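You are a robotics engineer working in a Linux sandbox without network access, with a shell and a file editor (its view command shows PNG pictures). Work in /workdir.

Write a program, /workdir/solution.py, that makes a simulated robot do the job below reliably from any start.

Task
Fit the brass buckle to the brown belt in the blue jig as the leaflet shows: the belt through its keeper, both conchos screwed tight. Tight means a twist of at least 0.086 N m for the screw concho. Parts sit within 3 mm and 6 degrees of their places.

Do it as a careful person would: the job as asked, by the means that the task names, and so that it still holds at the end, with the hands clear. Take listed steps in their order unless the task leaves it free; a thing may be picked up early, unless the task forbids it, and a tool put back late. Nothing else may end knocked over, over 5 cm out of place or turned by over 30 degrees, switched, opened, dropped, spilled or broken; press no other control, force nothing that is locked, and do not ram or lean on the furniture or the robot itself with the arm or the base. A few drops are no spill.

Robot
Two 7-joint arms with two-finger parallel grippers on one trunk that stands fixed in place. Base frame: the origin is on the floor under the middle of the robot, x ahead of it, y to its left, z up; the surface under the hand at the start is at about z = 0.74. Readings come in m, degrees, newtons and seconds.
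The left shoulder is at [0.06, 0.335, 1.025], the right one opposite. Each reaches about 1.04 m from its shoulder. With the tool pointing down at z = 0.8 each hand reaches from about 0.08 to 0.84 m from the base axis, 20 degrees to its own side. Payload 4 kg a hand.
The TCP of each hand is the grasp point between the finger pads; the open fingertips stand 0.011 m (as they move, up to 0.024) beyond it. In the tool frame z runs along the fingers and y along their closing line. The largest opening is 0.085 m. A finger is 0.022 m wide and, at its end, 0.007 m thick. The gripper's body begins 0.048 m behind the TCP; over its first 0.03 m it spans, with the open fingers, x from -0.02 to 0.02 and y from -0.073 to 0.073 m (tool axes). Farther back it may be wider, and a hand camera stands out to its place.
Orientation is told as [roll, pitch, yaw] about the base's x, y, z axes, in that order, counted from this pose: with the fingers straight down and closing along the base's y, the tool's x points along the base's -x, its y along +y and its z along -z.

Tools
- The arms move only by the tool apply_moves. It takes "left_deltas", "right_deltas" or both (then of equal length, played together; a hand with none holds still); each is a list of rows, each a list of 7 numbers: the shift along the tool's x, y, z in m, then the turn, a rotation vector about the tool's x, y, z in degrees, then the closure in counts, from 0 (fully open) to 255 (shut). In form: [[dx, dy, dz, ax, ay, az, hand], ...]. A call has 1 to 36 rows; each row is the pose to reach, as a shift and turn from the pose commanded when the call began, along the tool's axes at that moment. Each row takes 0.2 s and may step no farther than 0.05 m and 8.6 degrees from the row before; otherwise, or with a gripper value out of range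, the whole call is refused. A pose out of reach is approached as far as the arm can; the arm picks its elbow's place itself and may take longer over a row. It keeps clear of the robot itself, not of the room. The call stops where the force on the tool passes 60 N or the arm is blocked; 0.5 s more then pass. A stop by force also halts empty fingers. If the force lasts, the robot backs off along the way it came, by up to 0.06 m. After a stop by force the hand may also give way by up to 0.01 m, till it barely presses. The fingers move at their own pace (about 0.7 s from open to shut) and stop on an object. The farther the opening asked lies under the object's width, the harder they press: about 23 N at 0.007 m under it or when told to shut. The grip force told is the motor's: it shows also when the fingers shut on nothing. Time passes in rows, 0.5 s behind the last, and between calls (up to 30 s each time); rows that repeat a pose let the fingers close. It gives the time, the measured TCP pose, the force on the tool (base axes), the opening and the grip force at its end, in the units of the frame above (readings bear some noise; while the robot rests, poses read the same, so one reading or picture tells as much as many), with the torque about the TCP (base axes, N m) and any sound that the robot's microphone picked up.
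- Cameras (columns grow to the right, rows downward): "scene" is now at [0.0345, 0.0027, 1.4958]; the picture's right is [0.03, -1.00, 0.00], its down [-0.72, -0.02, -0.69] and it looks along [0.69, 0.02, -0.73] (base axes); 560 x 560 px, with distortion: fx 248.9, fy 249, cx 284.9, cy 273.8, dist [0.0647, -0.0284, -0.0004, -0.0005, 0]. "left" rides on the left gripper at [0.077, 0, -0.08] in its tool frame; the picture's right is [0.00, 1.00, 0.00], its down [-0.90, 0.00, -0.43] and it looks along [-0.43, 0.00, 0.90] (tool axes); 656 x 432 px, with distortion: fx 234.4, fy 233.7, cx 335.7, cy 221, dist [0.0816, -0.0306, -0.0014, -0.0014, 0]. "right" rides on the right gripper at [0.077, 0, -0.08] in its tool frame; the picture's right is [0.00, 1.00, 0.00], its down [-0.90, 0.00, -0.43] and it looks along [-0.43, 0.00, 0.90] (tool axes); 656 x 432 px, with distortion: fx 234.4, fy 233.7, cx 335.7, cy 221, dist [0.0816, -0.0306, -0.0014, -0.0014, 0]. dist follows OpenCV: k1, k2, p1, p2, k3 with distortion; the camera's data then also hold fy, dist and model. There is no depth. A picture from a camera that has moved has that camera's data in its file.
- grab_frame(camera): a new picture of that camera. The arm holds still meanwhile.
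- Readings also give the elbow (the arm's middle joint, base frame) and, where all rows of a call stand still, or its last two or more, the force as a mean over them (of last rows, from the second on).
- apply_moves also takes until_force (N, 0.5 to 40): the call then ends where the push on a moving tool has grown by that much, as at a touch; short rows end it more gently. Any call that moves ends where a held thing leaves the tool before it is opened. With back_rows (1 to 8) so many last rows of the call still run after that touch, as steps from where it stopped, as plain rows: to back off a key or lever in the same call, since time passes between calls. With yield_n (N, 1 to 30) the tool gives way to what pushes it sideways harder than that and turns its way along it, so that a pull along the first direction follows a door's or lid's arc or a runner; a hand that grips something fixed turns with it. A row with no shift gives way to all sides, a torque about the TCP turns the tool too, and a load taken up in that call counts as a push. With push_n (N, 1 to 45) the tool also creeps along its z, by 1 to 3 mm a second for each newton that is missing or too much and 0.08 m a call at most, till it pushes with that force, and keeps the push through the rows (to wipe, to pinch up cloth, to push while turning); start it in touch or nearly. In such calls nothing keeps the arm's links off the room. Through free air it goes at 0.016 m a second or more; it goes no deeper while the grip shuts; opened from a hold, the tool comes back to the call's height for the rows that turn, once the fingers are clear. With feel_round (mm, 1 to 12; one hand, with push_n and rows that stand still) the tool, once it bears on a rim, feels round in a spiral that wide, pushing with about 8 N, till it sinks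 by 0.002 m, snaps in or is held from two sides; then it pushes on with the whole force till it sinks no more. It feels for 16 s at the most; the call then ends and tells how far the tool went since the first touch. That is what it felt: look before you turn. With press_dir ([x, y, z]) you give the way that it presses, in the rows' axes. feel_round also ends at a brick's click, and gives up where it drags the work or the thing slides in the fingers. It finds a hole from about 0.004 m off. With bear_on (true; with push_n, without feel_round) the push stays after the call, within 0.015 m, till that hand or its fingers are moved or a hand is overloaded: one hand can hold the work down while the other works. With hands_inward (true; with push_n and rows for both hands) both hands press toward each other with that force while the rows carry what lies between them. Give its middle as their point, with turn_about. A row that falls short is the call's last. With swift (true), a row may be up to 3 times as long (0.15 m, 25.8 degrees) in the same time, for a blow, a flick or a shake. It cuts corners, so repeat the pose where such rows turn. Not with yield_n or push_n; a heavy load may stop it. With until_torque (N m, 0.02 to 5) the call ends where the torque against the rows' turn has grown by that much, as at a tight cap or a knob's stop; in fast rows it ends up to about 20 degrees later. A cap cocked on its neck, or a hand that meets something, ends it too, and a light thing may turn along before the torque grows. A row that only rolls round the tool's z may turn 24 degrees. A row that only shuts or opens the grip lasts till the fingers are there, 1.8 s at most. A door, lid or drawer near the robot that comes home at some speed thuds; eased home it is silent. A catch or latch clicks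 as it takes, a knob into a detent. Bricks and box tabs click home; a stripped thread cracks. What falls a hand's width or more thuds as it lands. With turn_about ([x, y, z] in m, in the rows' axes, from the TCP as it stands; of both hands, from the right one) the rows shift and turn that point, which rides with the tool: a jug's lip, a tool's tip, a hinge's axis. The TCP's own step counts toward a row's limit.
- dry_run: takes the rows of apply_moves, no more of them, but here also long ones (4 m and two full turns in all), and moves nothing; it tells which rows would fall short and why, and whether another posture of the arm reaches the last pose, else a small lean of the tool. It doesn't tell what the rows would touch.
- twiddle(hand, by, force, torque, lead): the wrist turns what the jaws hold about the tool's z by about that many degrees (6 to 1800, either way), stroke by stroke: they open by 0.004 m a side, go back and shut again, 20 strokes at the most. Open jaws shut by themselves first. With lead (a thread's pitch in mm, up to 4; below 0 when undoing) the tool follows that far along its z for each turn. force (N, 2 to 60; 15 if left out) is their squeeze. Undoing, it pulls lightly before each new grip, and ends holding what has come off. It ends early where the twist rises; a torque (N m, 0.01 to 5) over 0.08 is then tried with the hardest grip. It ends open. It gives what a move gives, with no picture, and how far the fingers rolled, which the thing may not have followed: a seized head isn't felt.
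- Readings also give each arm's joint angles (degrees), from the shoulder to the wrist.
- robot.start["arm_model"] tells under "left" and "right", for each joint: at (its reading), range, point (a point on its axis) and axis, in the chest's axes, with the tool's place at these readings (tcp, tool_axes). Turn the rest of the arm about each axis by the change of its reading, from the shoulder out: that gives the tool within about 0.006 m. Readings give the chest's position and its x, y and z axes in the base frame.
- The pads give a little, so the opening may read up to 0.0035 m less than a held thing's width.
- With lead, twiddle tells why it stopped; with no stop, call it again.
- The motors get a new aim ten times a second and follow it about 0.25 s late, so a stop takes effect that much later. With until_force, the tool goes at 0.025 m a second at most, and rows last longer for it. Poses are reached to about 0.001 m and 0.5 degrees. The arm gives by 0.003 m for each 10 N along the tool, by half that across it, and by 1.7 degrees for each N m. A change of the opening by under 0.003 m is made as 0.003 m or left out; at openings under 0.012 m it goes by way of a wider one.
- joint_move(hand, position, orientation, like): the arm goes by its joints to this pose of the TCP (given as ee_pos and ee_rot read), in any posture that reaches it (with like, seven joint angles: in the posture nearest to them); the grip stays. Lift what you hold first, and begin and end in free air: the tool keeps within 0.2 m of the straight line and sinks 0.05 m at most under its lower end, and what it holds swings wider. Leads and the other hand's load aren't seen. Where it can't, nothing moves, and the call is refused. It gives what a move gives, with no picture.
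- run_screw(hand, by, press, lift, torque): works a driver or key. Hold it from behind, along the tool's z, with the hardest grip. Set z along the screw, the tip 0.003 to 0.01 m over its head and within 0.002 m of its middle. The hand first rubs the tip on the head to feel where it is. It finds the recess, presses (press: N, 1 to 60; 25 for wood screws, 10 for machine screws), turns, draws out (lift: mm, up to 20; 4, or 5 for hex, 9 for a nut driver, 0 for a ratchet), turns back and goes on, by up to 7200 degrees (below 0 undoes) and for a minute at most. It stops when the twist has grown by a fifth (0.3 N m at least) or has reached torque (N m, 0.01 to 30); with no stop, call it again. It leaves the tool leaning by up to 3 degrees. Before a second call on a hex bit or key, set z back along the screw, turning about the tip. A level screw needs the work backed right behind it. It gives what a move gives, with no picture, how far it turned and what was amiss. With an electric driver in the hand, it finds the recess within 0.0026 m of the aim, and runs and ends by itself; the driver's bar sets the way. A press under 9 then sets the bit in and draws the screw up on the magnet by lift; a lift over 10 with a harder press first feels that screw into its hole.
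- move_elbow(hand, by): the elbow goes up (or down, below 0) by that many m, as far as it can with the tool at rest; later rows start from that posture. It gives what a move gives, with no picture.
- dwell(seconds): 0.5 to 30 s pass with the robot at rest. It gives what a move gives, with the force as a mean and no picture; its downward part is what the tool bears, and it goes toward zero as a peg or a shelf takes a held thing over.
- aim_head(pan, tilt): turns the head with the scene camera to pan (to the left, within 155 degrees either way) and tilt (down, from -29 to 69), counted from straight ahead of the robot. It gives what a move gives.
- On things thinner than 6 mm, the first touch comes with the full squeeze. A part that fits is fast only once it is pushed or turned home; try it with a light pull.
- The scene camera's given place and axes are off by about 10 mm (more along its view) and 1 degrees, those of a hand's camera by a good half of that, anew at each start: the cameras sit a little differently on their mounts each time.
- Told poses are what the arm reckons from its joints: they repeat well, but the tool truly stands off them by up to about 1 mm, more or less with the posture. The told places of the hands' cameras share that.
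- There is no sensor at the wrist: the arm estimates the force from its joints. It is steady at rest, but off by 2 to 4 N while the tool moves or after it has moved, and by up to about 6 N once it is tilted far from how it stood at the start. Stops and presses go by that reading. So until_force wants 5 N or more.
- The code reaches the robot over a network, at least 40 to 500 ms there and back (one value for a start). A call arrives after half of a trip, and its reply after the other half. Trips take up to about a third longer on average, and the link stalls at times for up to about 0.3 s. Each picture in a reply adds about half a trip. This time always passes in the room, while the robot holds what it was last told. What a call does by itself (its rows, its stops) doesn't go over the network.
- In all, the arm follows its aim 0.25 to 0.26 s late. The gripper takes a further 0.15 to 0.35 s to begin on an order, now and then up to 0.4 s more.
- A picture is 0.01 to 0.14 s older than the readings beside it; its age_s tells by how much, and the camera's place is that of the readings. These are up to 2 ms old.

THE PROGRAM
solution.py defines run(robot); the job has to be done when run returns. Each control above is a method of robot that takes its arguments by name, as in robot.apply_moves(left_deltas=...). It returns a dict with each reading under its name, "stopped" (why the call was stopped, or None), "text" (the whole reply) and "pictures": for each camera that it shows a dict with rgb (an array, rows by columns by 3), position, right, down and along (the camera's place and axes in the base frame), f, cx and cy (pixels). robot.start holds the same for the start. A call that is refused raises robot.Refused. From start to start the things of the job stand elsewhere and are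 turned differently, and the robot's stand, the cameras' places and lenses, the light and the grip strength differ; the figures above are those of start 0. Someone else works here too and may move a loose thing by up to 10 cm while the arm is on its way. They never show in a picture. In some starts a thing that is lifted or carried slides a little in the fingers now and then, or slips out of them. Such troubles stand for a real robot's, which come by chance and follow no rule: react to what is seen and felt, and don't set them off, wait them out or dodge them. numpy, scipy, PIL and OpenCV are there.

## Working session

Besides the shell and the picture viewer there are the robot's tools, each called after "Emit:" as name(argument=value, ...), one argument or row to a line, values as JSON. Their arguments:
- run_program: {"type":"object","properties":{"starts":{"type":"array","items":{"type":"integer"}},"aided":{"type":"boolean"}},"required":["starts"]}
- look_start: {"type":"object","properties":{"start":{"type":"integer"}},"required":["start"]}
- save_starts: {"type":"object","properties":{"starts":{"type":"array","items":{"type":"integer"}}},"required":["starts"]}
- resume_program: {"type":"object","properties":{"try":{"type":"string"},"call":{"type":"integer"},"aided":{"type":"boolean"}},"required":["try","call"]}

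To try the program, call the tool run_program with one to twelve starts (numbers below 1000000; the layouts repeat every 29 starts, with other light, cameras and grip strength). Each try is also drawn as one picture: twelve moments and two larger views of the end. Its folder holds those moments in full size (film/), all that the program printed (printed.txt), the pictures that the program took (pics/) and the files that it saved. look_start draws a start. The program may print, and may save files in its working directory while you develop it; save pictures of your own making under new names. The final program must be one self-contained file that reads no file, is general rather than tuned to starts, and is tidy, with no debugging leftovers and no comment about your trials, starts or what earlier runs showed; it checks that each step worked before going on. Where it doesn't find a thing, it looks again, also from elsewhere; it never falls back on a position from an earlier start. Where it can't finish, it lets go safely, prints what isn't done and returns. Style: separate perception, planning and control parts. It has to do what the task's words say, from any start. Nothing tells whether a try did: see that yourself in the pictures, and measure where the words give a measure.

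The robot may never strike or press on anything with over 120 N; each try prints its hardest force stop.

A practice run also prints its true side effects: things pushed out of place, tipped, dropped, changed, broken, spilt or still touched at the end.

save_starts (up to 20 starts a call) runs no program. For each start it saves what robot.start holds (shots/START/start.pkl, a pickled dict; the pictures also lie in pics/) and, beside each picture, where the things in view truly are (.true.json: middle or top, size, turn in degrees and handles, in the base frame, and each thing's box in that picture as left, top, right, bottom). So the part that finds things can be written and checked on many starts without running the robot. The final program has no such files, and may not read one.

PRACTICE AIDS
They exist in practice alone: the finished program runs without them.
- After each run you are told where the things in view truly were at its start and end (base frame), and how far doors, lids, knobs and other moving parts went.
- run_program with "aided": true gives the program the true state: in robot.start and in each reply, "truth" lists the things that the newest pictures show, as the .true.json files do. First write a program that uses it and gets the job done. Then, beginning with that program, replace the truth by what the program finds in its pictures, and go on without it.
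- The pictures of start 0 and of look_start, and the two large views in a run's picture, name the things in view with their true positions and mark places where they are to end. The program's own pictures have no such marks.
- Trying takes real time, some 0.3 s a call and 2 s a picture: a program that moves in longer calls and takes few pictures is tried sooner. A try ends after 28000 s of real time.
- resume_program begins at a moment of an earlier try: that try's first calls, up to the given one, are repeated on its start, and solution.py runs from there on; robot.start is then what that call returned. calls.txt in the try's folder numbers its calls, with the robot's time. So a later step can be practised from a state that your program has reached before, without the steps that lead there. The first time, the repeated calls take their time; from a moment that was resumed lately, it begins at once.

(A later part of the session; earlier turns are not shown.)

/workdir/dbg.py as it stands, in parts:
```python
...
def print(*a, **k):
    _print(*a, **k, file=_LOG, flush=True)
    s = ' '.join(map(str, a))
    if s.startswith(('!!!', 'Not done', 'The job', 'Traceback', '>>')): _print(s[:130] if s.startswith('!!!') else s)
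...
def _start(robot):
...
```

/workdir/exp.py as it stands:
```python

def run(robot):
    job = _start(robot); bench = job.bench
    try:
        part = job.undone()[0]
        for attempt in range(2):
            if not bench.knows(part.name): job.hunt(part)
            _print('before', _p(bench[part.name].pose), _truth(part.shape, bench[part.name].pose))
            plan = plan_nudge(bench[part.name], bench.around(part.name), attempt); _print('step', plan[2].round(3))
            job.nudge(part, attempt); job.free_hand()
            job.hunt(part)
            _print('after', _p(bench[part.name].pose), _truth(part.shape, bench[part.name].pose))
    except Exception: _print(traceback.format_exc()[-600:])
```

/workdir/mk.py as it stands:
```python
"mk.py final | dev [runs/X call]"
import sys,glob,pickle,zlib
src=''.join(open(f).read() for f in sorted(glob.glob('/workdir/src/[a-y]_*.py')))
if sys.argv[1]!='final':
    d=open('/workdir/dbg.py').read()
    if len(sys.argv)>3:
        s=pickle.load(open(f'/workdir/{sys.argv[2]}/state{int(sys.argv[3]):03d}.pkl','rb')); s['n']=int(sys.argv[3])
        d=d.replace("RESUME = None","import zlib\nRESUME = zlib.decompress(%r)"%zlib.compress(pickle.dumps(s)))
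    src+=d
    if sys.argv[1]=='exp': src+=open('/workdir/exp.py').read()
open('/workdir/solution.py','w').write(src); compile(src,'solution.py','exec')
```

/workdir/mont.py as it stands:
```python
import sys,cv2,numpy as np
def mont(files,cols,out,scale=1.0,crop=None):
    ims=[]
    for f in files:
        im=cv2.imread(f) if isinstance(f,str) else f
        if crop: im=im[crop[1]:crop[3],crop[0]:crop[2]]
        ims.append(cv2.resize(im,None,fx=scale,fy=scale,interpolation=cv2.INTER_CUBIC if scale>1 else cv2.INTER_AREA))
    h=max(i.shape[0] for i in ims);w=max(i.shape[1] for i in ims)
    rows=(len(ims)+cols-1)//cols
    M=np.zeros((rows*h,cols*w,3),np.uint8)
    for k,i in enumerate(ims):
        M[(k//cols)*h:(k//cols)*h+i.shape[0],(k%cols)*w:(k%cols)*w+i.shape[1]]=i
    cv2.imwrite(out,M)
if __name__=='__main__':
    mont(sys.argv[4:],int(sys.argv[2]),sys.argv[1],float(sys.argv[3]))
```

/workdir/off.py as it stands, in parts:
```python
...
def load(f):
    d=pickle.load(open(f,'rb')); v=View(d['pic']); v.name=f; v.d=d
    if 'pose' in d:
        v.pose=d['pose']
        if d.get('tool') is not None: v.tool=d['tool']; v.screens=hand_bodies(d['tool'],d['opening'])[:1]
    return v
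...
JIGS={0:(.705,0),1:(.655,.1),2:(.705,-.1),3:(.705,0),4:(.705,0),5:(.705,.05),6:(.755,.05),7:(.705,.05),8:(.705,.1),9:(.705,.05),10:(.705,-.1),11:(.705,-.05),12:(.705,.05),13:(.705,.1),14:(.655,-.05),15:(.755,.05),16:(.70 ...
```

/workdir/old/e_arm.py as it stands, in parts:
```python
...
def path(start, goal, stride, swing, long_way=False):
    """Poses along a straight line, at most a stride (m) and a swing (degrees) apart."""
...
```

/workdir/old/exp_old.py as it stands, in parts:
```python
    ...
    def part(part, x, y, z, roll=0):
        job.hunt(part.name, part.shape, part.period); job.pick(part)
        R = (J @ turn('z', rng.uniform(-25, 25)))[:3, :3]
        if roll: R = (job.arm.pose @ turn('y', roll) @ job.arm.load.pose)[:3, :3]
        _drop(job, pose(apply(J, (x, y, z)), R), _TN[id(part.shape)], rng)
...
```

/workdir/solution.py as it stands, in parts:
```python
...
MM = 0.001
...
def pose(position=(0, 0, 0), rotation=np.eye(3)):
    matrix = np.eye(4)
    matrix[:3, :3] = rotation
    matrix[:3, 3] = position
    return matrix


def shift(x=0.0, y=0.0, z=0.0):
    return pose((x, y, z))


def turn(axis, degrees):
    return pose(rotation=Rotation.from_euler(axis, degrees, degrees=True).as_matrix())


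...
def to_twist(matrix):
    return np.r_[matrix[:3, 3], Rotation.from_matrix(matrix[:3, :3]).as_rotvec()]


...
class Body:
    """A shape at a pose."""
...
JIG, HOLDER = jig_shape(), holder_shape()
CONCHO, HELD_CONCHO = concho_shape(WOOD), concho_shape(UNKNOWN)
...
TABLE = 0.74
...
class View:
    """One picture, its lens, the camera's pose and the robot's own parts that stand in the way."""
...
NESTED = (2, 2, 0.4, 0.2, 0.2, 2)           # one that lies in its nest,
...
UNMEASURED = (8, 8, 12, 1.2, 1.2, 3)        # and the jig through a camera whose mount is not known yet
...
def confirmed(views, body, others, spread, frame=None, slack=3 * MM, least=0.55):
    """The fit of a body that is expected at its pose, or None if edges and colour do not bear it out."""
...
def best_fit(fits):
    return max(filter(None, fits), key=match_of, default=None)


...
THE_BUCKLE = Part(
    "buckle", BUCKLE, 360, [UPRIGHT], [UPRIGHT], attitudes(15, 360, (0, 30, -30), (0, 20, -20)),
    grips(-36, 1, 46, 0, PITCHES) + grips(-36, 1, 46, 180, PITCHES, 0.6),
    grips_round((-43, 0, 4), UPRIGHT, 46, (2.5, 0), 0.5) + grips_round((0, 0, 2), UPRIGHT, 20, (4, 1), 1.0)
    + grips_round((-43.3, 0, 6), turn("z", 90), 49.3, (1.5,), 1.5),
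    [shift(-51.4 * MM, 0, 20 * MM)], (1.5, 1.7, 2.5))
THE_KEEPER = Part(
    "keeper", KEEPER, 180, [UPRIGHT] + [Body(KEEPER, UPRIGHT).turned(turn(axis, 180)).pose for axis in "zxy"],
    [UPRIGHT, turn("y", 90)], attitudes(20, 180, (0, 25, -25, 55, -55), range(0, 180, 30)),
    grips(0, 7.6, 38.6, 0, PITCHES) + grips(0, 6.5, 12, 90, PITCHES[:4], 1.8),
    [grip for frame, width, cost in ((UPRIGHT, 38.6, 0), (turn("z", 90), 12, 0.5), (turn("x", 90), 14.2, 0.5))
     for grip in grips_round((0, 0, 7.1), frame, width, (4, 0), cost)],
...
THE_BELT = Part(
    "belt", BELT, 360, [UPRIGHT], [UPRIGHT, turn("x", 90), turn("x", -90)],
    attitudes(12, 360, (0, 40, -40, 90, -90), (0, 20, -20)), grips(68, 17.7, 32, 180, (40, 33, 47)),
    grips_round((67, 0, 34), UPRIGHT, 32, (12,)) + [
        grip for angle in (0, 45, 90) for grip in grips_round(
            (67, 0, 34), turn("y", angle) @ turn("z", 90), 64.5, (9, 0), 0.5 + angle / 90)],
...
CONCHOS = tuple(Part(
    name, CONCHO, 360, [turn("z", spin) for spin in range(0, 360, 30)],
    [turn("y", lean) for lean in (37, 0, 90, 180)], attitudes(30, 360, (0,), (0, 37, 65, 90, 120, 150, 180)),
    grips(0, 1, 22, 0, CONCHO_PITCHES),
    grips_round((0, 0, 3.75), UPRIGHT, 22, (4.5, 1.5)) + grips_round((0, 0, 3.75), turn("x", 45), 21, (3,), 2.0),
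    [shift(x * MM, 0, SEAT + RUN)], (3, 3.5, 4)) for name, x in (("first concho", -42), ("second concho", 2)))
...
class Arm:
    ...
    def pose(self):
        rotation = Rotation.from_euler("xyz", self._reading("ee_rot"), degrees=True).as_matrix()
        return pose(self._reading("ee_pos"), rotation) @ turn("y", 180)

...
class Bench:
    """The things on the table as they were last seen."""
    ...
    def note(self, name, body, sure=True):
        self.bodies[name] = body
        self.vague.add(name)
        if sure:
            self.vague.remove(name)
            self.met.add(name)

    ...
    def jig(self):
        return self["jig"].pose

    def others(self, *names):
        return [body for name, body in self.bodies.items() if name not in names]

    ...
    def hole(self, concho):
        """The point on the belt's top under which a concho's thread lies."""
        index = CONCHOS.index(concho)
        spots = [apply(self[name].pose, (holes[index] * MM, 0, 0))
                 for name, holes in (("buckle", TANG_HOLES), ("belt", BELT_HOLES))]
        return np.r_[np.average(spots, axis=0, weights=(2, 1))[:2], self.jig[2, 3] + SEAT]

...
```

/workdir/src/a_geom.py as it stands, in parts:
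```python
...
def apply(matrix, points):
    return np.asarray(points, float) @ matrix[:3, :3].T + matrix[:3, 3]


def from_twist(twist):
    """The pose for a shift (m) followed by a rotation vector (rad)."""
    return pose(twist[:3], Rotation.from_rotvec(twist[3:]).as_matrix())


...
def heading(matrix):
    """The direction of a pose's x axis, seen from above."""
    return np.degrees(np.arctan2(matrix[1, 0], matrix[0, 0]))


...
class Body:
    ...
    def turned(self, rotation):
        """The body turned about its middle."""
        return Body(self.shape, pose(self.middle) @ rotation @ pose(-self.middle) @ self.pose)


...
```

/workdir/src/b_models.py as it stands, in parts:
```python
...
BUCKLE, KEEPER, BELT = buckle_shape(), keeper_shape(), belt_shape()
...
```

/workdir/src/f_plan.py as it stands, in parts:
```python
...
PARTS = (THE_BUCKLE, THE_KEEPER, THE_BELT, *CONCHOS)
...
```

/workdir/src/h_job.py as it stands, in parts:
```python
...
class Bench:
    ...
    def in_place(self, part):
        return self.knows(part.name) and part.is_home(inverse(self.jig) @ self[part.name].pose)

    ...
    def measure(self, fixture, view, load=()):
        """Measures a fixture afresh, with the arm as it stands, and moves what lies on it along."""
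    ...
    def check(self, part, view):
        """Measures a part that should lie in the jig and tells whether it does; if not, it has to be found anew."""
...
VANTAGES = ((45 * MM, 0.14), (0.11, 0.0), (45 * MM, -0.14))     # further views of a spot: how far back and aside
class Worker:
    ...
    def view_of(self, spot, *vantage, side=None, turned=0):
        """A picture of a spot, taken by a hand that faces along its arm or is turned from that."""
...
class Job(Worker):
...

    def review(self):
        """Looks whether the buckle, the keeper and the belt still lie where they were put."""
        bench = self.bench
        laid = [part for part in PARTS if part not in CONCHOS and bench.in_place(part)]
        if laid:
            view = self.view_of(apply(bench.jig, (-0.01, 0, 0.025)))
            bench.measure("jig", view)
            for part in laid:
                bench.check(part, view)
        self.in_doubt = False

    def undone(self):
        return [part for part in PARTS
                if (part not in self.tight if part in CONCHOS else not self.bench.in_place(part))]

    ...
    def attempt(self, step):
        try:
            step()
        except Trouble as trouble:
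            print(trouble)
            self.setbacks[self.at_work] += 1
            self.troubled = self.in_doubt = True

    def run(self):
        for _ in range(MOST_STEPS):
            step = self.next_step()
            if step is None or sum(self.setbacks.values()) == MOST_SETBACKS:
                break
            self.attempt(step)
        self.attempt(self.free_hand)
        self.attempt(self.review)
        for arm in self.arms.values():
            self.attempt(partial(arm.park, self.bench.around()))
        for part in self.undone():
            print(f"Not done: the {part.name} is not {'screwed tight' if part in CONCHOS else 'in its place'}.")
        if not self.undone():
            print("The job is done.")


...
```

```bash
cd /workdir && sed -n 1128,1157p solution.py && cat > t_rev.py <<'E'
from off import *
import os
from PIL import Image
JG={20:(.705,.1),21:(.655,.05),22:(.705,-.05),23:(.655,0),24:(.705,-.05),25:(.655,-.1),26:(.755,.05),27:(.655,.05),28:(.705,.05)}; JG.update(JIGS)
def pic(p):
    d=json.load(open(p[:-4]+'.json')); d['rgb']=np.array(Image.open(p).convert('RGB')); return View(d)
def bench_at(J):
    b=Bench(); b.note('jig',Body(JIG,J))
    for p in (THE_BUCKLE,THE_KEEPER,THE_BELT): b.note(p.name,Body(p.shape,J@p.track[-1]))
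    for c in CONCHOS: b.note(c.name,Body(CONCHO,pose(b.hole(c))))
    return b
def setup(r):
    ps=sorted([p for p in glob.glob(r+'/pics/*.png') if 'scene' not in p],key=lambda p:int(os.path.basename(p).split('_')[0]))
    v=pic(ps[-1]); J=shift(*JG[int(r.split('start')[1])%29],TABLE)@turn('z',-90)
    for it in range(3):
        b=bench_at(J)
        f=best_fit(confirmed([v],Body(JIG,shift(x,y,z)@J),b.others('jig'),UNMEASURED,J,8*MM,least=0.2) for x,y,z in ([(0,0,0)] if it else product((-.006,0,.006),(-.006,0,.006),(-.005,.005))))
        v.pose=J@inverse(f.pose)@v.pose
    return v,b,f
if __name__=='__main__':
  for r in sorted(glob.glob('runs/05[234]_start*')):
    v,b,f=setup(r)
    out=[f'{f.match:.2f}']
    for p in (THE_BUCKLE,THE_KEEPER,THE_BELT):
        g=confirmed([v],b[p.name],b.others(p.name),NESTED,least=0.0)
        out.append('none' if g is None else f"{g.match:.2f} {g.filled:.2f} {np.round((to_twist(inverse(b.jig@p.track[-1])@g.pose)*U)[[0,1,5]],1)}")
    print(r[5:],*out,sep=' | ')
E
python3 t_rev.py
```

```text
PITCHES = (12, 20, 28, 36, 44, 0, -12)
CONCHO_PITCHES = (10, 14, 18, 22, 26, 30)
THE_BUCKLE = Part(
    "buckle", BUCKLE, 360, [UPRIGHT], [UPRIGHT], attitudes(15, 360, (0, 30, -30), (0, 20, -20)),
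    grips(-36, 1, 46, 0, PITCHES) + grips(-36, 1, 46, 180, PITCHES, 0.6),
    grips_round((-43, 0, 4), UPRIGHT, 46, (2.5, 0), 0.5) + grips_round((0, 0, 2), UPRIGHT, 20, (4, 1), 1.0)
    + grips_round((-43.3, 0, 6), turn("z", 90), 49.3, (1.5,), 1.5),
    [shift(-51.4 * MM, 0, 20 * MM)], (1.5, 1.7, 2.5))
THE_KEEPER = Part(
    "keeper", KEEPER, 180, [UPRIGHT] + [Body(KEEPER, UPRIGHT).turned(turn(axis, 180)).pose for axis in "zxy"],
    [UPRIGHT, turn("y", 90)], attitudes(20, 180, (0, 25, -25, 55, -55), range(0, 180, 30)),
    grips(0, 7.6, 38.6, 0, PITCHES) + grips(0, 6.5, 12, 90, PITCHES[:4], 1.8),
    [grip for frame, width, cost in ((UPRIGHT, 38.6, 0), (turn("z", 90), 12, 0.5), (turn("x", 90), 14.2, 0.5))
     for grip in grips_round((0, 0, 7.1), frame, width, (4, 0), cost)],
    [shift(38.4 * MM, 0, 21 * MM)], (2.4, 2.5, 2.5))
THE_BELT = Part(
    "belt", BELT, 360, [UPRIGHT], [UPRIGHT, turn("x", 90), turn("x", -90)],
    attitudes(12, 360, (0, 40, -40, 90, -90), (0, 20, -20)), grips(68, 17.7, 32, 180, (40, 33, 47)),
    grips_round((67, 0, 34), UPRIGHT, 32, (12,)) + [
        grip for angle in (0, 45, 90) for grip in grips_round(
            (67, 0, 34), turn("y", angle) @ turn("z", 90), 64.5, (9, 0), 0.5 + angle / 90)],
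    [belt_at(56, 26.3, 4), belt_at(23, 25.6, 2), belt_at(-1, 25.3, 0.6), belt_at(-58, 24.6), belt_at(-69.6, 24)],
    (2.7, 3.5, 2.8))
CONCHOS = tuple(Part(
    name, CONCHO, 360, [turn("z", spin) for spin in range(0, 360, 30)],
    [turn("y", lean) for lean in (37, 0, 90, 180)], attitudes(30, 360, (0,), (0, 37, 65, 90, 120, 150, 180)),
    grips(0, 1, 22, 0, CONCHO_PITCHES),
    grips_round((0, 0, 3.75), UPRIGHT, 22, (4.5, 1.5)) + grips_round((0, 0, 3.75), turn("x", 45), 21, (3,), 2.0),
    [shift(x * MM, 0, SEAT + RUN)], (3, 3.5, 4)) for name, x in (("first concho", -42), ("second concho", 2)))
PARTS = (THE_BUCKLE, THE_KEEPER, THE_BELT, *CONCHOS)
052_start20 | 0.97 | 0.75 0.56 [-0.4  0.1  0.3] | 0.83 0.90 [ 0.5  0.5 -0. ] | 0.99 0.88 [1.1 1.2 0.1]
052_start21 | 0.98 | 0.78 0.89 [ 0.7 -0.5  0.3] | 0.85 0.92 [ 0.7 -0.  -0.2] | 0.94 0.92 [ 1.2 -0.1  0.4]
052_start22 | 0.98 | 0.84 0.59 [-0.2 -0.4  0.4] | 0.86 0.91 [ 0.   0.2 -0.4] | 0.89 0.90 [1.1 0.8 0.1]
053_start1000 | 0.98 | 0.87 0.87 [-0.2  0.   0.4] | 0.88 0.94 [-0.2 -0.1 -1.1] | 0.95 0.90 [1.1 0.8 0. ]
053_start23 | 0.96 | 0.95 0.90 [0.  0.2 0.1] | 0.89 0.92 [ 0.3  0.4 -0.1] | 0.92 0.89 [1.4 0.8 0.7]
053_start24 | 0.98 | 0.83 0.62 [-0.3 -0.4  0.4] | 0.80 0.93 [-0.3 -0.5 -0.4] | 0.84 0.91 [ 0.9  0.2 -0.1]
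053_start25 | 0.99 | 0.85 0.89 [ 0.1 -0.1  0.8] | 0.87 0.92 [-0.1 -0.2 -0.4] | 0.91 0.90 [ 1.1 -0.6 -0.4]
053_start26 | 0.99 | 0.91 0.90 [-0.1 -0.4  0.4] | 0.94 0.93 [-0.3 -0.3 -0.3] | 0.97 0.91 [ 1.   0.1 -0.6]
053_start27 | 0.98 | 0.90 0.88 [-0.3 -0.3  0.6] | 0.88 0.92 [-0.2 -0.7 -1.2] | 0.86 0.91 [ 0.9  0.2 -0.3]
053_start28 | 0.99 | 0.81 0.82 [-0.  -0.2  0.5] | 0.77 0.92 [ 0.8  0.6 -0.2] | 0.91 0.91 [ 0.6  0.7 -0.1]
054_start2001 | 0.93 | 0.73 0.53 [-0.4 -0.3  0.4] | 0.82 0.94 [ 0.2  0.  -0.1] | 0.93 0.88 [ 1.4  0.8 -0. ]
054_start2002 | 0.97 | 0.70 0.50 [-0.5 -0.8 -0. ] | 0.91 0.93 [ 0.6 -0.   0.2] | 0.95 0.89 [0.8 0.8 0.2]
054_start2003 | 0.97 | 0.93 0.88 [-0.1 -0.3  0.3] | 0.87 0.92 [ 0.1  0.5 -0.1] | 0.94 0.90 [0.8 1.2 0.5]
054_start2004 | 0.98 | 0.84 0.87 [-0.3 -0.4  0.2] | 0.91 0.92 [-0.5  0.2  0.1] | 0.98 0.90 [ 0.8  0.7 -0.2]
054_start2005 | 0.99 | 0.88 0.91 [0.2 0.5 0.1] | 0.77 0.92 [ 0.3 -0.1  0.4] | 0.96 0.92 [ 1.5 -0.4  0.2]
054_start2006 | 0.98 | 0.83 0.89 [ 0.3 -0.1  0.6] | 0.83 0.90 [ 0.8  0.2 -0. ] | 0.88 0.88 [ 1.6  1.  -0.1]
054_start2007 | 0.96 | 0.89 0.81 [-0.3 -0.3  0.3] | 0.87 0.92 [ 0.4 -1.2  0. ] | 0.92 0.88 [ 0.7 -0.6 -0.1]
054_start2008 | 0.97 | 0.68 0.56 [-0.6 -0.1  0.4] | 0.88 0.92 [0.5 0.5 0.2] | 0.98 0.89 [0.1 1.2 0.1]
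054_start2009 | 0.99 | 0.78 0.84 [ 0.1  0.3 -0.1] | 0.64 0.91 [ 0.9  0.7 -0.5] | 0.96 0.91 [0.9 1.2 0.2]
054_start2010 | 1.00 | 0.78 0.86 [-0.2 -0.2  0.7] | 0.76 0.92 [-0.1  0.6  0.2] | 0.89 0.90 [0.8 1.1 0.1]
054_start2011 | 0.99 | 0.82 0.63 [-0.3 -0.2  0.6] | 0.88 0.93 [-0.4 -0.1 -0.1] | 0.97 0.91 [0.9 0.3 0.3]
054_start2012 | 0.97 | 0.96 0.92 [-0.2  0.4  0.2] | 0.87 0.93 [-0.3  0.3  0.1] | 0.98 0.90 [1.1 1.2 0.2]
```

```bash
cd /workdir && cp solution.py final_054.py && python3 mk.py dev && sed -n 1,200p dbg.py | head -120
```

```text
# ---- development layer
import pickle, sys, traceback, time
np.set_printoptions(suppress=True, linewidth=200)
_D = dict(n=0, pic=0, job=None)
_LOG = open('log.txt', 'w'); _print = print
def print(*a, **k):
    _print(*a, **k, file=_LOG, flush=True)
    s = ' '.join(map(str, a))
    if s.startswith(('!!!', 'Not done', 'The job', 'Traceback', '>>')): _print(s[:130] if s.startswith('!!!') else s)
_TN = {id(BUCKLE): 'brass buckle', id(KEEPER): 'belt keeper', id(BELT): 'drilled belt strap', id(CONCHO): 'screw concho'}
_SN = {id(BUCKLE): 'buckle', id(KEEPER): 'keeper', id(BELT): 'belt', id(CONCHO): 'concho', id(JIG): 'jig', id(HOLDER): 'holder'}
def _p(P): return f"{(P[:3,3]*1000).round(1).tolist()} h{heading(P):.1f} t{tilt(P):.1f}"
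def _who():
    names = [f.name for f in traceback.extract_stack()[:-2] if hasattr(Job, f.name) and f.name != 'attempt' or hasattr(Arm, f.name)]
    return '.'.join(n for n in names if n not in ('run', 'play', '__init__'))
_call = Link.call
def _logged(self, name, **a):
    if _D['n'] > 750: raise RuntimeError('too many calls')
    r = _call(self, name, **a); _D['n'] += 1
    if name == 'grab_frame':
        _D['last'] = r; return r
    side = a.get('hand') or ('left' if 'left_deltas' in a else 'right')
    g = lambda k: r.get(f'{side}_{k}')
    extra = [l for l in r['text'].split('\n') if l and not l.startswith(('left_', 'right_', 'chest', 'head', 'clock', 'left joints', 'right joints'))]
    extra = [e.replace("the force on the tool changed by as much as was asked; the commanded pose now lies on the row's line, as far along as the tool got", 'force') for e in extra]
    print(f"#{_D['n']} {r['clock']:.0f}s {side[0]} {_who()} {(np.array(g('ee_pos'))*1000).round(1).tolist()} {g('ee_rot')} j{[round(x) for x in g('joint angles')]} F{g('ft_force')} o{g('opening')*1000:.1f}/{g('gripper_force'):.0f}", *extra)
    return r
Link.call = _logged
def _keep(view, cam, tool=None, opening=None):
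    _D['pic'] += 1; view.n = _D['n']; job = _D['job']
    pic = dict(_D['last']['pictures'][cam])
    pickle.dump(dict(pic=pic, pose=view.pose, tool=tool, opening=opening, truth=_D['last'].get('truth'), world={k: b.pose for k, b in job.bench.bodies.items()},
                     load=None if job.arm.load is None else job.arm.load.pose), open(f"v{_D['n']:03d}.pkl", 'wb'))
    print(f"#{_D['n']} LOOK {cam} {_who()}")
_look = Arm.look
def _look2(self):
    v = _look(self); _keep(v, self.side, self.pose, self.opening); return v
Arm.look = _look2
_over = Job.overview
def _over2(self, *a, **k):
    v = _over(self, *a, **k); _keep(v, 'scene'); return v
Job.overview = _over2
def _truth(shape, P):
    ts = [t for t in (_D.get('last') or {}).get('truth', []) or [] if t['name'] == _TN.get(id(shape))]
    if not ts: return ''
    t = min(ts, key=lambda t: np.linalg.norm(np.array(t['centre'][:2]) - P[:2, 3]))
    return f" | true {t['centre'][:2]} z{t['foot_top_z'][0]} h{t['yaw']} t{t.get('tilt')}"
_confirmed = confirmed
def confirmed(view, body, others, spread, *a, **k):
    least = k.pop('least', None)
    r = _confirmed(view, body, others, spread, *a, **({} if least is None else dict(least=least)), **k)
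    f = r or fit(view, body, others, spread, *a[:2], **k)
    d, ang = offset(body.pose, f.pose)
    print(f"     {'fit ' if r else 'FAIL'} {_SN[id(body.shape)]} m{f.match:.2f} c{filling(view, Body(body.shape, f.pose), others):.2f} {_p(f.pose)} moved {d*1000:.1f}/{ang:.1f}{_truth(body.shape, f.pose)}")
    return r
_held = find_held
def find_held(view, shape, tool, in_hand, others):
    r = _held(view, shape, tool, in_hand, others); P = tool @ in_hand if r is None else r
    pads = tool @ shift(z=15 * MM); f = fit([view], Body(HELD_CONCHO if shape is CONCHO else shape, tool @ in_hand), others, PINCHED, pads)
    print(f"     {'FAIL' if r is None else 'held'} {_SN[id(shape)]} m{f.match:.2f}{'' if r is None or np.allclose(r, f.pose) else ' SLID'} {_p(P)} d{(to_twist(inverse(pads) @ P @ inverse(tool @ in_hand) @ pads) * [1e3, 1e3, 1e3, 57.3, 57.3, 57.3])[[0, 2, 4]].round(1).tolist()}{_truth(shape, P)}")
    return r
_feel = Arm.feel
def _feel2(self, *a, **k):
    r = _feel(self, *a, **k); print(f"     short {r*1000:.1f}"); return r
Arm.feel = _feel2
_tinit = Trouble.__init__
def _tinit2(self, m): _tinit(self, m); print(f"!!! TROUBLE at {_D['n']}: {m}")
Trouble.__init__ = _tinit2
_search = search
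def search(view, evidence, shape, *a, **k):
    r = _search(view, evidence, shape, *a, **k)
    print('     search', _SN[id(shape)], *[f'{s:.2f} {_p(P)};' for s, P in r[:2]]); return r
_solve = solve_mount
def solve_mount(*a):
    r = _solve(*a)
    if sys._getframe(1).f_code.co_name == 'calibrate': print('     mount', len(a[0]), (to_twist(r[0]) * [1e3, 1e3, 1e3, 57.3, 57.3, 57.3]).round(2), _p(r[1]), round(r[2], 2))
    return r
def _hold(h):
    t = h.tools[-1]
    return f"[{h.side[0]} f{heading(t):.0f} p{np.degrees(np.arcsin(t[2, 0])):.0f} r{np.degrees(np.arcsin(t[2, 1])):.0f} w{h.grip.width*1e3:.0f}/{h.opening*1e3:.0f} c{h.cost:.1f} d{h.drop*1e3:.0f} {_p(h.way[-1])}]"
_plan = plan_transfer
def plan_transfer(part, *a):
    t0 = time.process_time(); t = _plan(part, *a)
    print('     plan', part.name, t and ('FINAL' if t.final else 'STAGE') + _hold(t.pick) + _hold(t.put), f'{time.process_time() - t0:.0f}s'); return t
_plans = plan_screwing
def plan_screwing(*a):
    t = _plans(*a)
    print('     plan screwing', t and (t.side, round(np.degrees(np.arcsin(t.grip.tool[2, 0]))), round(t.facing), t.stroke)); return t
_pn = plan_nudge
def plan_nudge(*a):
    t = _pn(*a); print('     plan nudge', t and (t[0], _p(t[1]), t[2].round(3))); return t
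_fc = find_concho
def find_concho(*a):
    r = _fc(*a); print('     tumbled concho', 'None' if r is None else _p(r) + _truth(CONCHO, r)); return r
_fa = find_again
def find_again(view, body, others, exact):
    r = _fa(view, body, others, exact); print('     again', 'None' if r is None else _p(r) + _truth(body.shape, r)); return r
_leads = Job.leads
def _leads2(self, *a):
    r = _leads(self, *a); print('     leads', [(p[:2] * 1e3).round().tolist() for p in r]); return r
Job.leads = _leads2
_next = Job.next_step
def _next2(self):
    b = self.bench
    pickle.dump(dict(world={k: (_SN[id(x.shape)], x.pose) for k, x in b.bodies.items()}, vague=b.vague, met=b.met, mounts={s: a.mount for s, a in self.arms.items()}, side=self.arm.side,
                     tight={p.name for p in self.tight}, doubt=self.in_doubt, troubled=self.troubled, held=self.held and self.held.name, hold=self.seated, load=self.arm.load and (_SN[id(self.arm.load.shape)], self.arm.load.pose), jaw=self.arm.jaw, clutter=None if b.clutter is None else b.clutter.distances.astype(np.float16)), open(f"state{_D['n']:03d}.pkl", 'wb'))
    step = _next(self)
    print(f"=== STEP after call {_D['n']}:", getattr(getattr(step, 'func', step), '__name__', None), *[p.name for p in getattr(step, 'args', ())])
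    return step
Job.next_step = _next2
RESUME = None
def _start(robot):
    if 'left_joint angles' not in robot.start: robot.start.update(robot.dwell(seconds=0.5))
    job = _D['job'] = Job(robot); b = job.bench
    if RESUME:
        s = pickle.loads(RESUME); shapes = dict(buckle=BUCKLE, keeper=KEEPER, belt=BELT, concho=CONCHO, jig=JIG, holder=HOLDER); parts = {p.name: p for p in PARTS}
        b.bodies = {k: Body(shapes[n], from_twist(to_twist(P))) for k, (n, P) in s['world'].items()}
        b.vague = s.get('vague', {k for k in ('buckle', 'keeper', 'belt') if k in b.bodies and b[k].pose[2, 3] < 0.75} | ({'holder'} if 'first concho' not in b.bodies and 'second concho' not in b.bodies else set()))
```

Emit:
run_program(
  starts=[2003],
  aided=true,
)

```text
start 2003: the program ran to its end; ended at 594 s after 200 calls; force stops 0; side effects: none; picture: runs/055_start2003/film.png
truly, at the start (base frame, m): brass buckle middle [0.568, 0.056, 0.744], turned -41.0 degrees; belt keeper middle [0.718, 0.087, 0.747], turned 38.0 degrees; drilled belt strap middle [0.565, -0.249, 0.773], turned -111.0 degrees; screw concho middle [0.705, -0.314, 0.758], turned -90.0 degrees; screw concho middle [0.705, -0.366, 0.758], turned -90.0 degrees; brass buckle prong middle [0.535, 0.085, 0.751], turned to -0.0 degrees (shut 0.0, open 75.0); thumb nut middle [0.605, 0.375, 0.747], turned -90.0 degrees
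truly, at the end (base frame, m): brass buckle middle [0.705, -0.048, 0.765], turned -89.0 degrees; belt keeper middle [0.705, -0.138, 0.769], turned 90.0 degrees; drilled belt strap middle [0.706, -0.13, 0.797], turned -90.0 degrees; screw concho middle [0.705, -0.058, 0.77], turned 45.0 degrees; screw concho middle [0.705, -0.102, 0.77], turned 36.0 degrees; thumb nut middle [0.605, 0.45, 0.747], turned -90.0 degrees; thumb nut middle [0.605, 0.375, 0.747], turned -90.0 degrees; stop pin middle [0.68, 0.445, 0.761], turned -90.0 degrees; drive punch middle [0.77, 0.467, 0.782], turned -90.0 degrees; drive punch middle [0.77, 0.431, 0.782], turned -90.0 degrees
truly, parts that move: brass buckle prong turns from 0 (shut) to 75 (open) degrees: -0 at the start, -0 to -0 on the way, -0 at the end
The job is done.
```

```bash
cd /workdir; cp final_054.py solution.py; grep -n "mount" runs/055_start2003/log.txt | cut -c1-170; grep -n "fit  keeper\|FAIL" runs/055_start2003/log.txt | cut -c1-170; tail -9 runs/055_start2003/log.txt | cut -c1-200
```

```text
14:     mount 1 [-0.21  0.45 -6.4  -0.28  0.43  0.03] [704.2, -99.4, 740.0] h-90.0 t0.0 0.12
20:     mount 2 [ 0.87  0.06 -6.63 -0.35  0.39  0.06] [704.6, -100.3, 739.9] h-90.0 t0.0 0.56
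26:     mount 3 [ 0.88  0.21 -6.63 -0.35  0.45 -0.05] [704.6, -100.4, 739.9] h-89.9 t0.0 0.71
32:     mount 4 [ 0.92  0.03 -6.58 -0.36  0.45 -0.09] [704.6, -100.3, 740.0] h-89.9 t0.0 0.77
38:     mount 5 [ 0.87 -0.07 -6.55 -0.38  0.46 -0.05] [704.7, -100.3, 740.0] h-89.9 t0.0 0.85
45:     mount 1 [  0.04   1.03 -10.73  -0.04  -0.07  -0.01] [708.2, -93.7, 739.9] h-90.3 t0.0 0.1
51:     mount 2 [  7.09   1.41 -10.73   0.04  -0.07   0.07] [704.2, -99.7, 739.9] h-90.4 t0.0 0.51
57:     mount 3 [  6.93   1.09 -10.91  -0.01   0.03  -0.12] [704.4, -99.7, 739.9] h-90.2 t0.0 0.69
63:     mount 4 [  6.84   0.76 -10.82  -0.06   0.05  -0.1 ] [704.4, -99.7, 739.9] h-90.2 t0.0 1.13
69:     mount 5 [  6.85   0.75 -10.83  -0.06   0.05  -0.11] [704.4, -99.7, 739.9] h-90.2 t0.0 1.14
12:     FAIL jig m0.52 c0.96 [704.5, -95.8, 733.8] h89.9 t0.3 moved 7.2/0.8
18:     FAIL jig m0.64 c0.96 [703.7, -99.0, 740.7] h90.0 t0.1 moved 1.3/0.7
24:     FAIL jig m0.74 c0.96 [704.2, -99.2, 740.6] h89.9 t0.3 moved 2.2/0.6
30:     FAIL jig m0.69 c0.97 [704.5, -98.6, 740.3] h90.1 t0.0 moved 1.1/0.7
36:     FAIL jig m0.58 c0.96 [704.8, -98.4, 740.3] h90.0 t0.3 moved 1.2/0.8
43:     FAIL jig m0.30 c0.86 [706.5, -97.5, 741.5] h89.2 t1.6 moved 1.9/1.6
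49:     FAIL jig m0.73 c0.96 [700.9, -91.6, 739.9] h89.7 t0.4 moved 0.5/0.6
55:     FAIL jig m0.64 c0.95 [704.9, -98.6, 738.3] h89.2 t0.9 moved 5.0/0.9
61:     FAIL jig m0.65 c0.96 [704.6, -97.8, 740.4] h89.8 t0.2 moved 1.8/0.5
67:     FAIL jig m0.60 c0.95 [705.2, -98.5, 738.9] h89.5 t0.6 moved 3.0/0.6
79:     FAIL buckle m0.23 c0.48 [567.0, 57.0, 739.4] h138.7 t0.0 moved 1.7/0.1 | true [0.568, 0.056] z0.74 h-41.0 t0
119:     fit  keeper m0.71 c0.91 [716.1, 86.6, 740.2] h37.9 t0.1 moved 0.9/0.6 | true [0.718, 0.087] z0.74 h38.0 t0
126:     fit  keeper m0.88 c0.96 [717.8, 85.8, 738.9] h39.0 t0.1 moved 2.2/1.1 | true [0.718, 0.087] z0.74 h38.0 t0
158:     fit  keeper m0.89 c0.90 [705.9, -137.8, 761.2] h90.0 t0.0 moved 0.5/0.2 | true [0.705, -0.138] z0.761 h90.0 t0
172:     FAIL belt m0.35 c0.66 [564.6, -250.3, 739.8] h69.1 t0.0 moved 1.3/1.1 | true [0.565, -0.249] z0.74 h-111.0 t0
173:     FAIL belt m0.24 c0.72 [557.6, -267.3, 740.0] h69.1 t0.0 moved 1.0/4.2 | true [0.565, -0.249] z0.74 h-111.0 t0
230:     fit  keeper m0.84 c0.92 [705.1, -138.3, 761.0] h90.2 t0.0 moved 0.7/0.1 | true [0.705, -0.138] z0.761 h90.0 t0
370:     fit  keeper m0.85 c0.92 [705.0, -138.4, 760.9] h90.1 t0.0 moved 0.1/0.1 | true [0.705, -0.138] z0.761 h90.0 t0
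#197 586s r review.view_of.set_jaw [702.1, -104.6, 849.0] [-0.6, 10.2, -154.2] j[4, 58, -35, 59, 32, 61, -10] F[1.0, 0.8, -0.2] o60.3/0
#198 588s r review.view_of.travel [622.0, -121.6, 876.4] [-0.1, 19.8, -159.5] j[1, 41, -32, 92, 36, 37, -28] F[0.8, 0.7, -0.9] o60.3/0
#199 LOOK right review.view_of
     fit  jig m0.97 c0.84 [704.7, -100.3, 740.0] h-89.9 t0.1 moved 0.3/0.1
     fit  buckle m0.92 c0.88 [704.3, -49.2, 760.0] h-89.5 t0.0 moved 0.5/0.6 | true [0.705, -0.048] z0.76 h-89.0 t0
     fit  keeper m0.85 c0.92 [705.0, -138.4, 760.9] h90.1 t0.0 moved 0.1/0.1 | true [0.705, -0.138] z0.761 h90.0 t0
     fit  belt m0.99 c0.90 [705.9, -131.2, 763.9] h-89.9 t0.1 moved 1.3/0.1 | true [0.706, -0.13] z0.764 h-90.0 t0
#200 594s r park.travel [399.8, -559.9, 1000.1] [0.1, 0.3, 145.1] j[-53, 18, -25, 95, 8, 68, -9] F[0.0, 2.0, -0.3] o60.3/0
The job is done.
```

```bash
cd /workdir && cat > t_rev2.py <<'E'
from t_rev import *
r='runs/054_start2003'
ps=sorted([p for p in glob.glob(r+'/pics/*right.png')],key=lambda p:int(os.path.basename(p).split('_')[0]))
print([os.path.basename(p)[:3] for p in ps])
M=from_twist(np.array([0.87,-0.07,-6.55,-0.38,0.46,-0.05])/U)
rng=np.random.default_rng(0)
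v=pic(ps[-1]); v.pose=v.told@M
bad=0
for i in range(40):
    J=shift(.7047,-.1003,TABLE)@turn('z',-89.9)@from_twist(rng.normal(size=6)*[.7,.7,.5,.1,.1,.15]/U)
    b=bench_at(J)
    k=b['keeper']; k.pose=k.pose@from_twist(rng.normal(size=6)*[.6,.6,.2,0,0,.7]/U)
    if i%2: k.pose=k.turned(turn('z',180)).pose
    ok=b.measure('jig',v); b.check(THE_BUCKLE,v)
    body=b['keeper']; home=b.jig@THE_KEEPER.track[-1]
    level=Body(KEEPER,shift(*body.pose[:2,3],home[2,3])@turn('z',heading(body.pose)))
    g=confirmed([v],level,b.others('keeper'),NESTED,least=0)
    c=b.check(THE_KEEPER,v)
    if not c or g.match<0.7: print(i,ok,c,round(g.match,2),round(g.filled,2),(apply(inverse(b.jig),level.middle)*1e3).round(1),(apply(inverse(b.jig),Body(KEEPER,g.pose).middle)*1e3).round(1))
E
python3 t_rev2.py; cat runs/054_start2003/printed.txt
```

```text
['000', '010', '013', '016', '019', '022', '075', '082', '084', '088', '090', '095', '099', '101', '104', '110', '113', '115', '118', '121', '125', '131', '134', '137', '144', '147', '151', '153', '159', '161', '188', '195', '197', '201', '203', '209', '211', '238']
5 True False 0.86 0.89 [39.4  0.8 28.1] [38.5  2.6 28.1]
6 True False 0.85 0.89 [38.4  1.2 28.1] [38.5  2.6 28.1]
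7 True False 0.86 0.89 [38.2  0.9 28.1] [38.5  2.6 28.1]
15 True False 0.85 0.89 [38.1  0.8 28.1] [38.5  2.6 28.1]
17 True False 0.86 0.89 [38.5  1.4 28.1] [38.5  2.6 28.1]
18 True False 0.86 0.89 [38.   0.4 28.1] [38.5  2.7 28. ]
20 True False 0.86 0.89 [38.2  1.5 28.1] [38.4  2.6 28.1]
21 True False 0.86 0.89 [37.9  1.4 28.1] [38.5  2.7 28.1]
33 True False 0.86 0.89 [37.5  1.3 28.1] [38.5  2.6 28.1]
39 True False 0.86 0.89 [38.5  0.8 28.1] [38.5  2.6 28.1]
Not done: the keeper is not in its place.
```

```bash
cd /workdir && python3 - <<'E'
p='src/h_job.py'; s=open(p).read()
old=s[s.index("    def review(self):"):s.index("    def undone(self):")]
new='''    def review(self, looks=1):
        """Sees, in so many looks at most, whether the buckle, the keeper and the belt still lie where they were put."""
        bench = self.bench
        unseen = [part for part in PARTS if part not in CONCHOS and bench.in_place(part)]
        for vantage in ((), *VANTAGES)[:looks]:
            if unseen:
                view = self.view_of(apply(bench.jig, (-0.01, 0, 0.025)), *vantage)
                bench.measure("jig", view)
                unseen = [part for part in unseen if not bench.check(part, view)]
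        self.in_doubt = False

'''
s=s.replace(old,new).replace("        self.attempt(self.review)\n","        self.attempt(partial(self.review, looks=3))\n")
open(p,'w').write(s)
p='src/f_plan.py'; s=open(p).read()
assert "(2.4, 2.5, 2.5))" in s
open(p,'w').write(s.replace("(2.4, 2.5, 2.5))","(2.4, 3, 2.5))"))
E
grep -n "STEP" runs/055_start2003/log.txt | tail -2; sed -n 120,140p dbg.py; cat exp.py | head -20
```

```text
338:=== STEP after call 174: turn_tight second concho
363:=== STEP after call 195: None
        b.vague = s.get('vague', {k for k in ('buckle', 'keeper', 'belt') if k in b.bodies and b[k].pose[2, 3] < 0.75} | ({'holder'} if 'first concho' not in b.bodies and 'second concho' not in b.bodies else set()))
        b.met = s.get('met', set(b.bodies))
        for side, m in s['mounts'].items(): job.arms[side].mount = m
        job.arm = job.arms[s['side']]; job.tight = {parts[n] for n in s['tight']}; _D['n'] = s['n']
        job.in_doubt, job.held = s.get('doubt', False), parts.get(s.get('held')); job.troubled = s.get('troubled', job.in_doubt); job.arm.jaw = s.get('jaw', job.arm.jaw)
        job.seated = s.get('hold')
        if s.get('load'): job.arm.load = Body(shapes[s['load'][0]], s['load'][1])
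        b.clutter = Clutter.__new__(Clutter); b.clutter.distances = s['clutter'].astype(float)
    return job
def run(robot):
    try:
        _start(robot).run()
    except Exception:
        print(traceback.format_exc()[-900:])

def run(robot):
    job = _start(robot); bench = job.bench
    try:
        part = job.undone()[0]
        for attempt in range(2):
            if not bench.knows(part.name): job.hunt(part)
            _print('before', _p(bench[part.name].pose), _truth(part.shape, bench[part.name].pose))
            plan = plan_nudge(bench[part.name], bench.around(part.name), attempt); _print('step', plan[2].round(3))
            job.nudge(part, attempt); job.free_hand()
            job.hunt(part)
            _print('after', _p(bench[part.name].pose), _truth(part.shape, bench[part.name].pose))
    except Exception: _print(traceback.format_exc()[-600:])
```

```bash
cd /workdir && cat > exp.py <<'E'

def run(robot):
    job = _start(robot)
    real, n = Bench.check, Counter()
    def check(self, part, view):
        ok = real(self, part, view); n[part.name] += 1
        _print(part.name, n[part.name], ok)
        if n[part.name] < 3:
            self.note(part.name, self[part.name], sure=False); return False
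        return ok
    Bench.check = check
    try: job.run()
    except Exception: _print(traceback.format_exc()[-600:])
E
python3 mk.py exp runs/055_start2003 195
```

```text
(no output)
```

Emit:
resume_program(
  try="055_start2003",
  call=195,
  aided=true,
)

```text
start 2003: the program ran to its end; ended at 602 s after 9 calls; force stops 0; side effects: none; picture: runs/056_start2003/film.png
truly, at the start (base frame, m): brass buckle middle [0.568, 0.056, 0.744], turned -41.0 degrees; belt keeper middle [0.718, 0.087, 0.747], turned 38.0 degrees; drilled belt strap middle [0.565, -0.249, 0.773], turned -111.0 degrees; screw concho middle [0.705, -0.314, 0.758], turned -90.0 degrees; screw concho middle [0.705, -0.366, 0.758], turned -90.0 degrees; brass buckle prong middle [0.535, 0.085, 0.751], turned to -0.0 degrees (shut 0.0, open 75.0); thumb nut middle [0.605, 0.375, 0.747], turned -90.0 degrees
truly, at the end (base frame, m): brass buckle middle [0.705, -0.048, 0.765], turned -89.0 degrees; belt keeper middle [0.705, -0.138, 0.769], turned 90.0 degrees; drilled belt strap middle [0.706, -0.13, 0.797], turned -90.0 degrees; screw concho middle [0.705, -0.058, 0.77], turned 45.0 degrees; screw concho middle [0.705, -0.102, 0.77], turned 36.0 degrees; thumb nut middle [0.605, 0.45, 0.747], turned -90.0 degrees; thumb nut middle [0.605, 0.375, 0.747], turned -90.0 degrees; stop pin middle [0.68, 0.445, 0.761], turned -90.0 degrees; drive punch middle [0.77, 0.467, 0.782], turned -90.0 degrees; drive punch middle [0.77, 0.431, 0.782], turned -90.0 degrees
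truly, parts that move: brass buckle prong turns from 0 (shut) to 75 (open) degrees: -0 at the start, -0 to -0 on the way, -0 at the end
buckle 1 True
keeper 1 True
belt 1 True
buckle 2 True
keeper 2 True
belt 2 True
buckle 3 True
keeper 3 True
belt 3 True
The job is done.
```

```bash
cd /workdir && python3 mk.py final && cp solution.py final_057.py && cp -r src old/src_057 && awk 'length>120' solution.py; python3 unused.py; diff final_054.py solution.py
```

```text
['__call__', '__getitem__']
undefined []
1142c1142
<     [shift(38.4 * MM, 0, 21 * MM)], (2.4, 2.5, 2.5))
---
>     [shift(38.4 * MM, 0, 21 * MM)], (2.4, 3, 2.5))
2038,2039c2038,2039
<     def review(self):
<         """Looks whether the buckle, the keeper and the belt still lie where they were put."""
---
>     def review(self, looks=1):
>         """Sees, in so many looks at most, whether the buckle, the keeper and the belt still lie where they were put."""
2041,2046c2041,2046
<         laid = [part for part in PARTS if part not in CONCHOS and bench.in_place(part)]
<         if laid:
<             view = self.view_of(apply(bench.jig, (-0.01, 0, 0.025)))
<             bench.measure("jig", view)
<             for part in laid:
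<                 bench.check(part, view)
---
>         unseen = [part for part in PARTS if part not in CONCHOS and bench.in_place(part)]
>         for vantage in ((), *VANTAGES)[:looks]:
>             if unseen:
>                 view = self.view_of(apply(bench.jig, (-0.01, 0, 0.025)), *vantage)
>                 bench.measure("jig", view)
>                 unseen = [part for part in unseen if not bench.check(part, view)]
2091c2091
<         self.attempt(self.review)
---
>         self.attempt(partial(self.review, looks=3))
```

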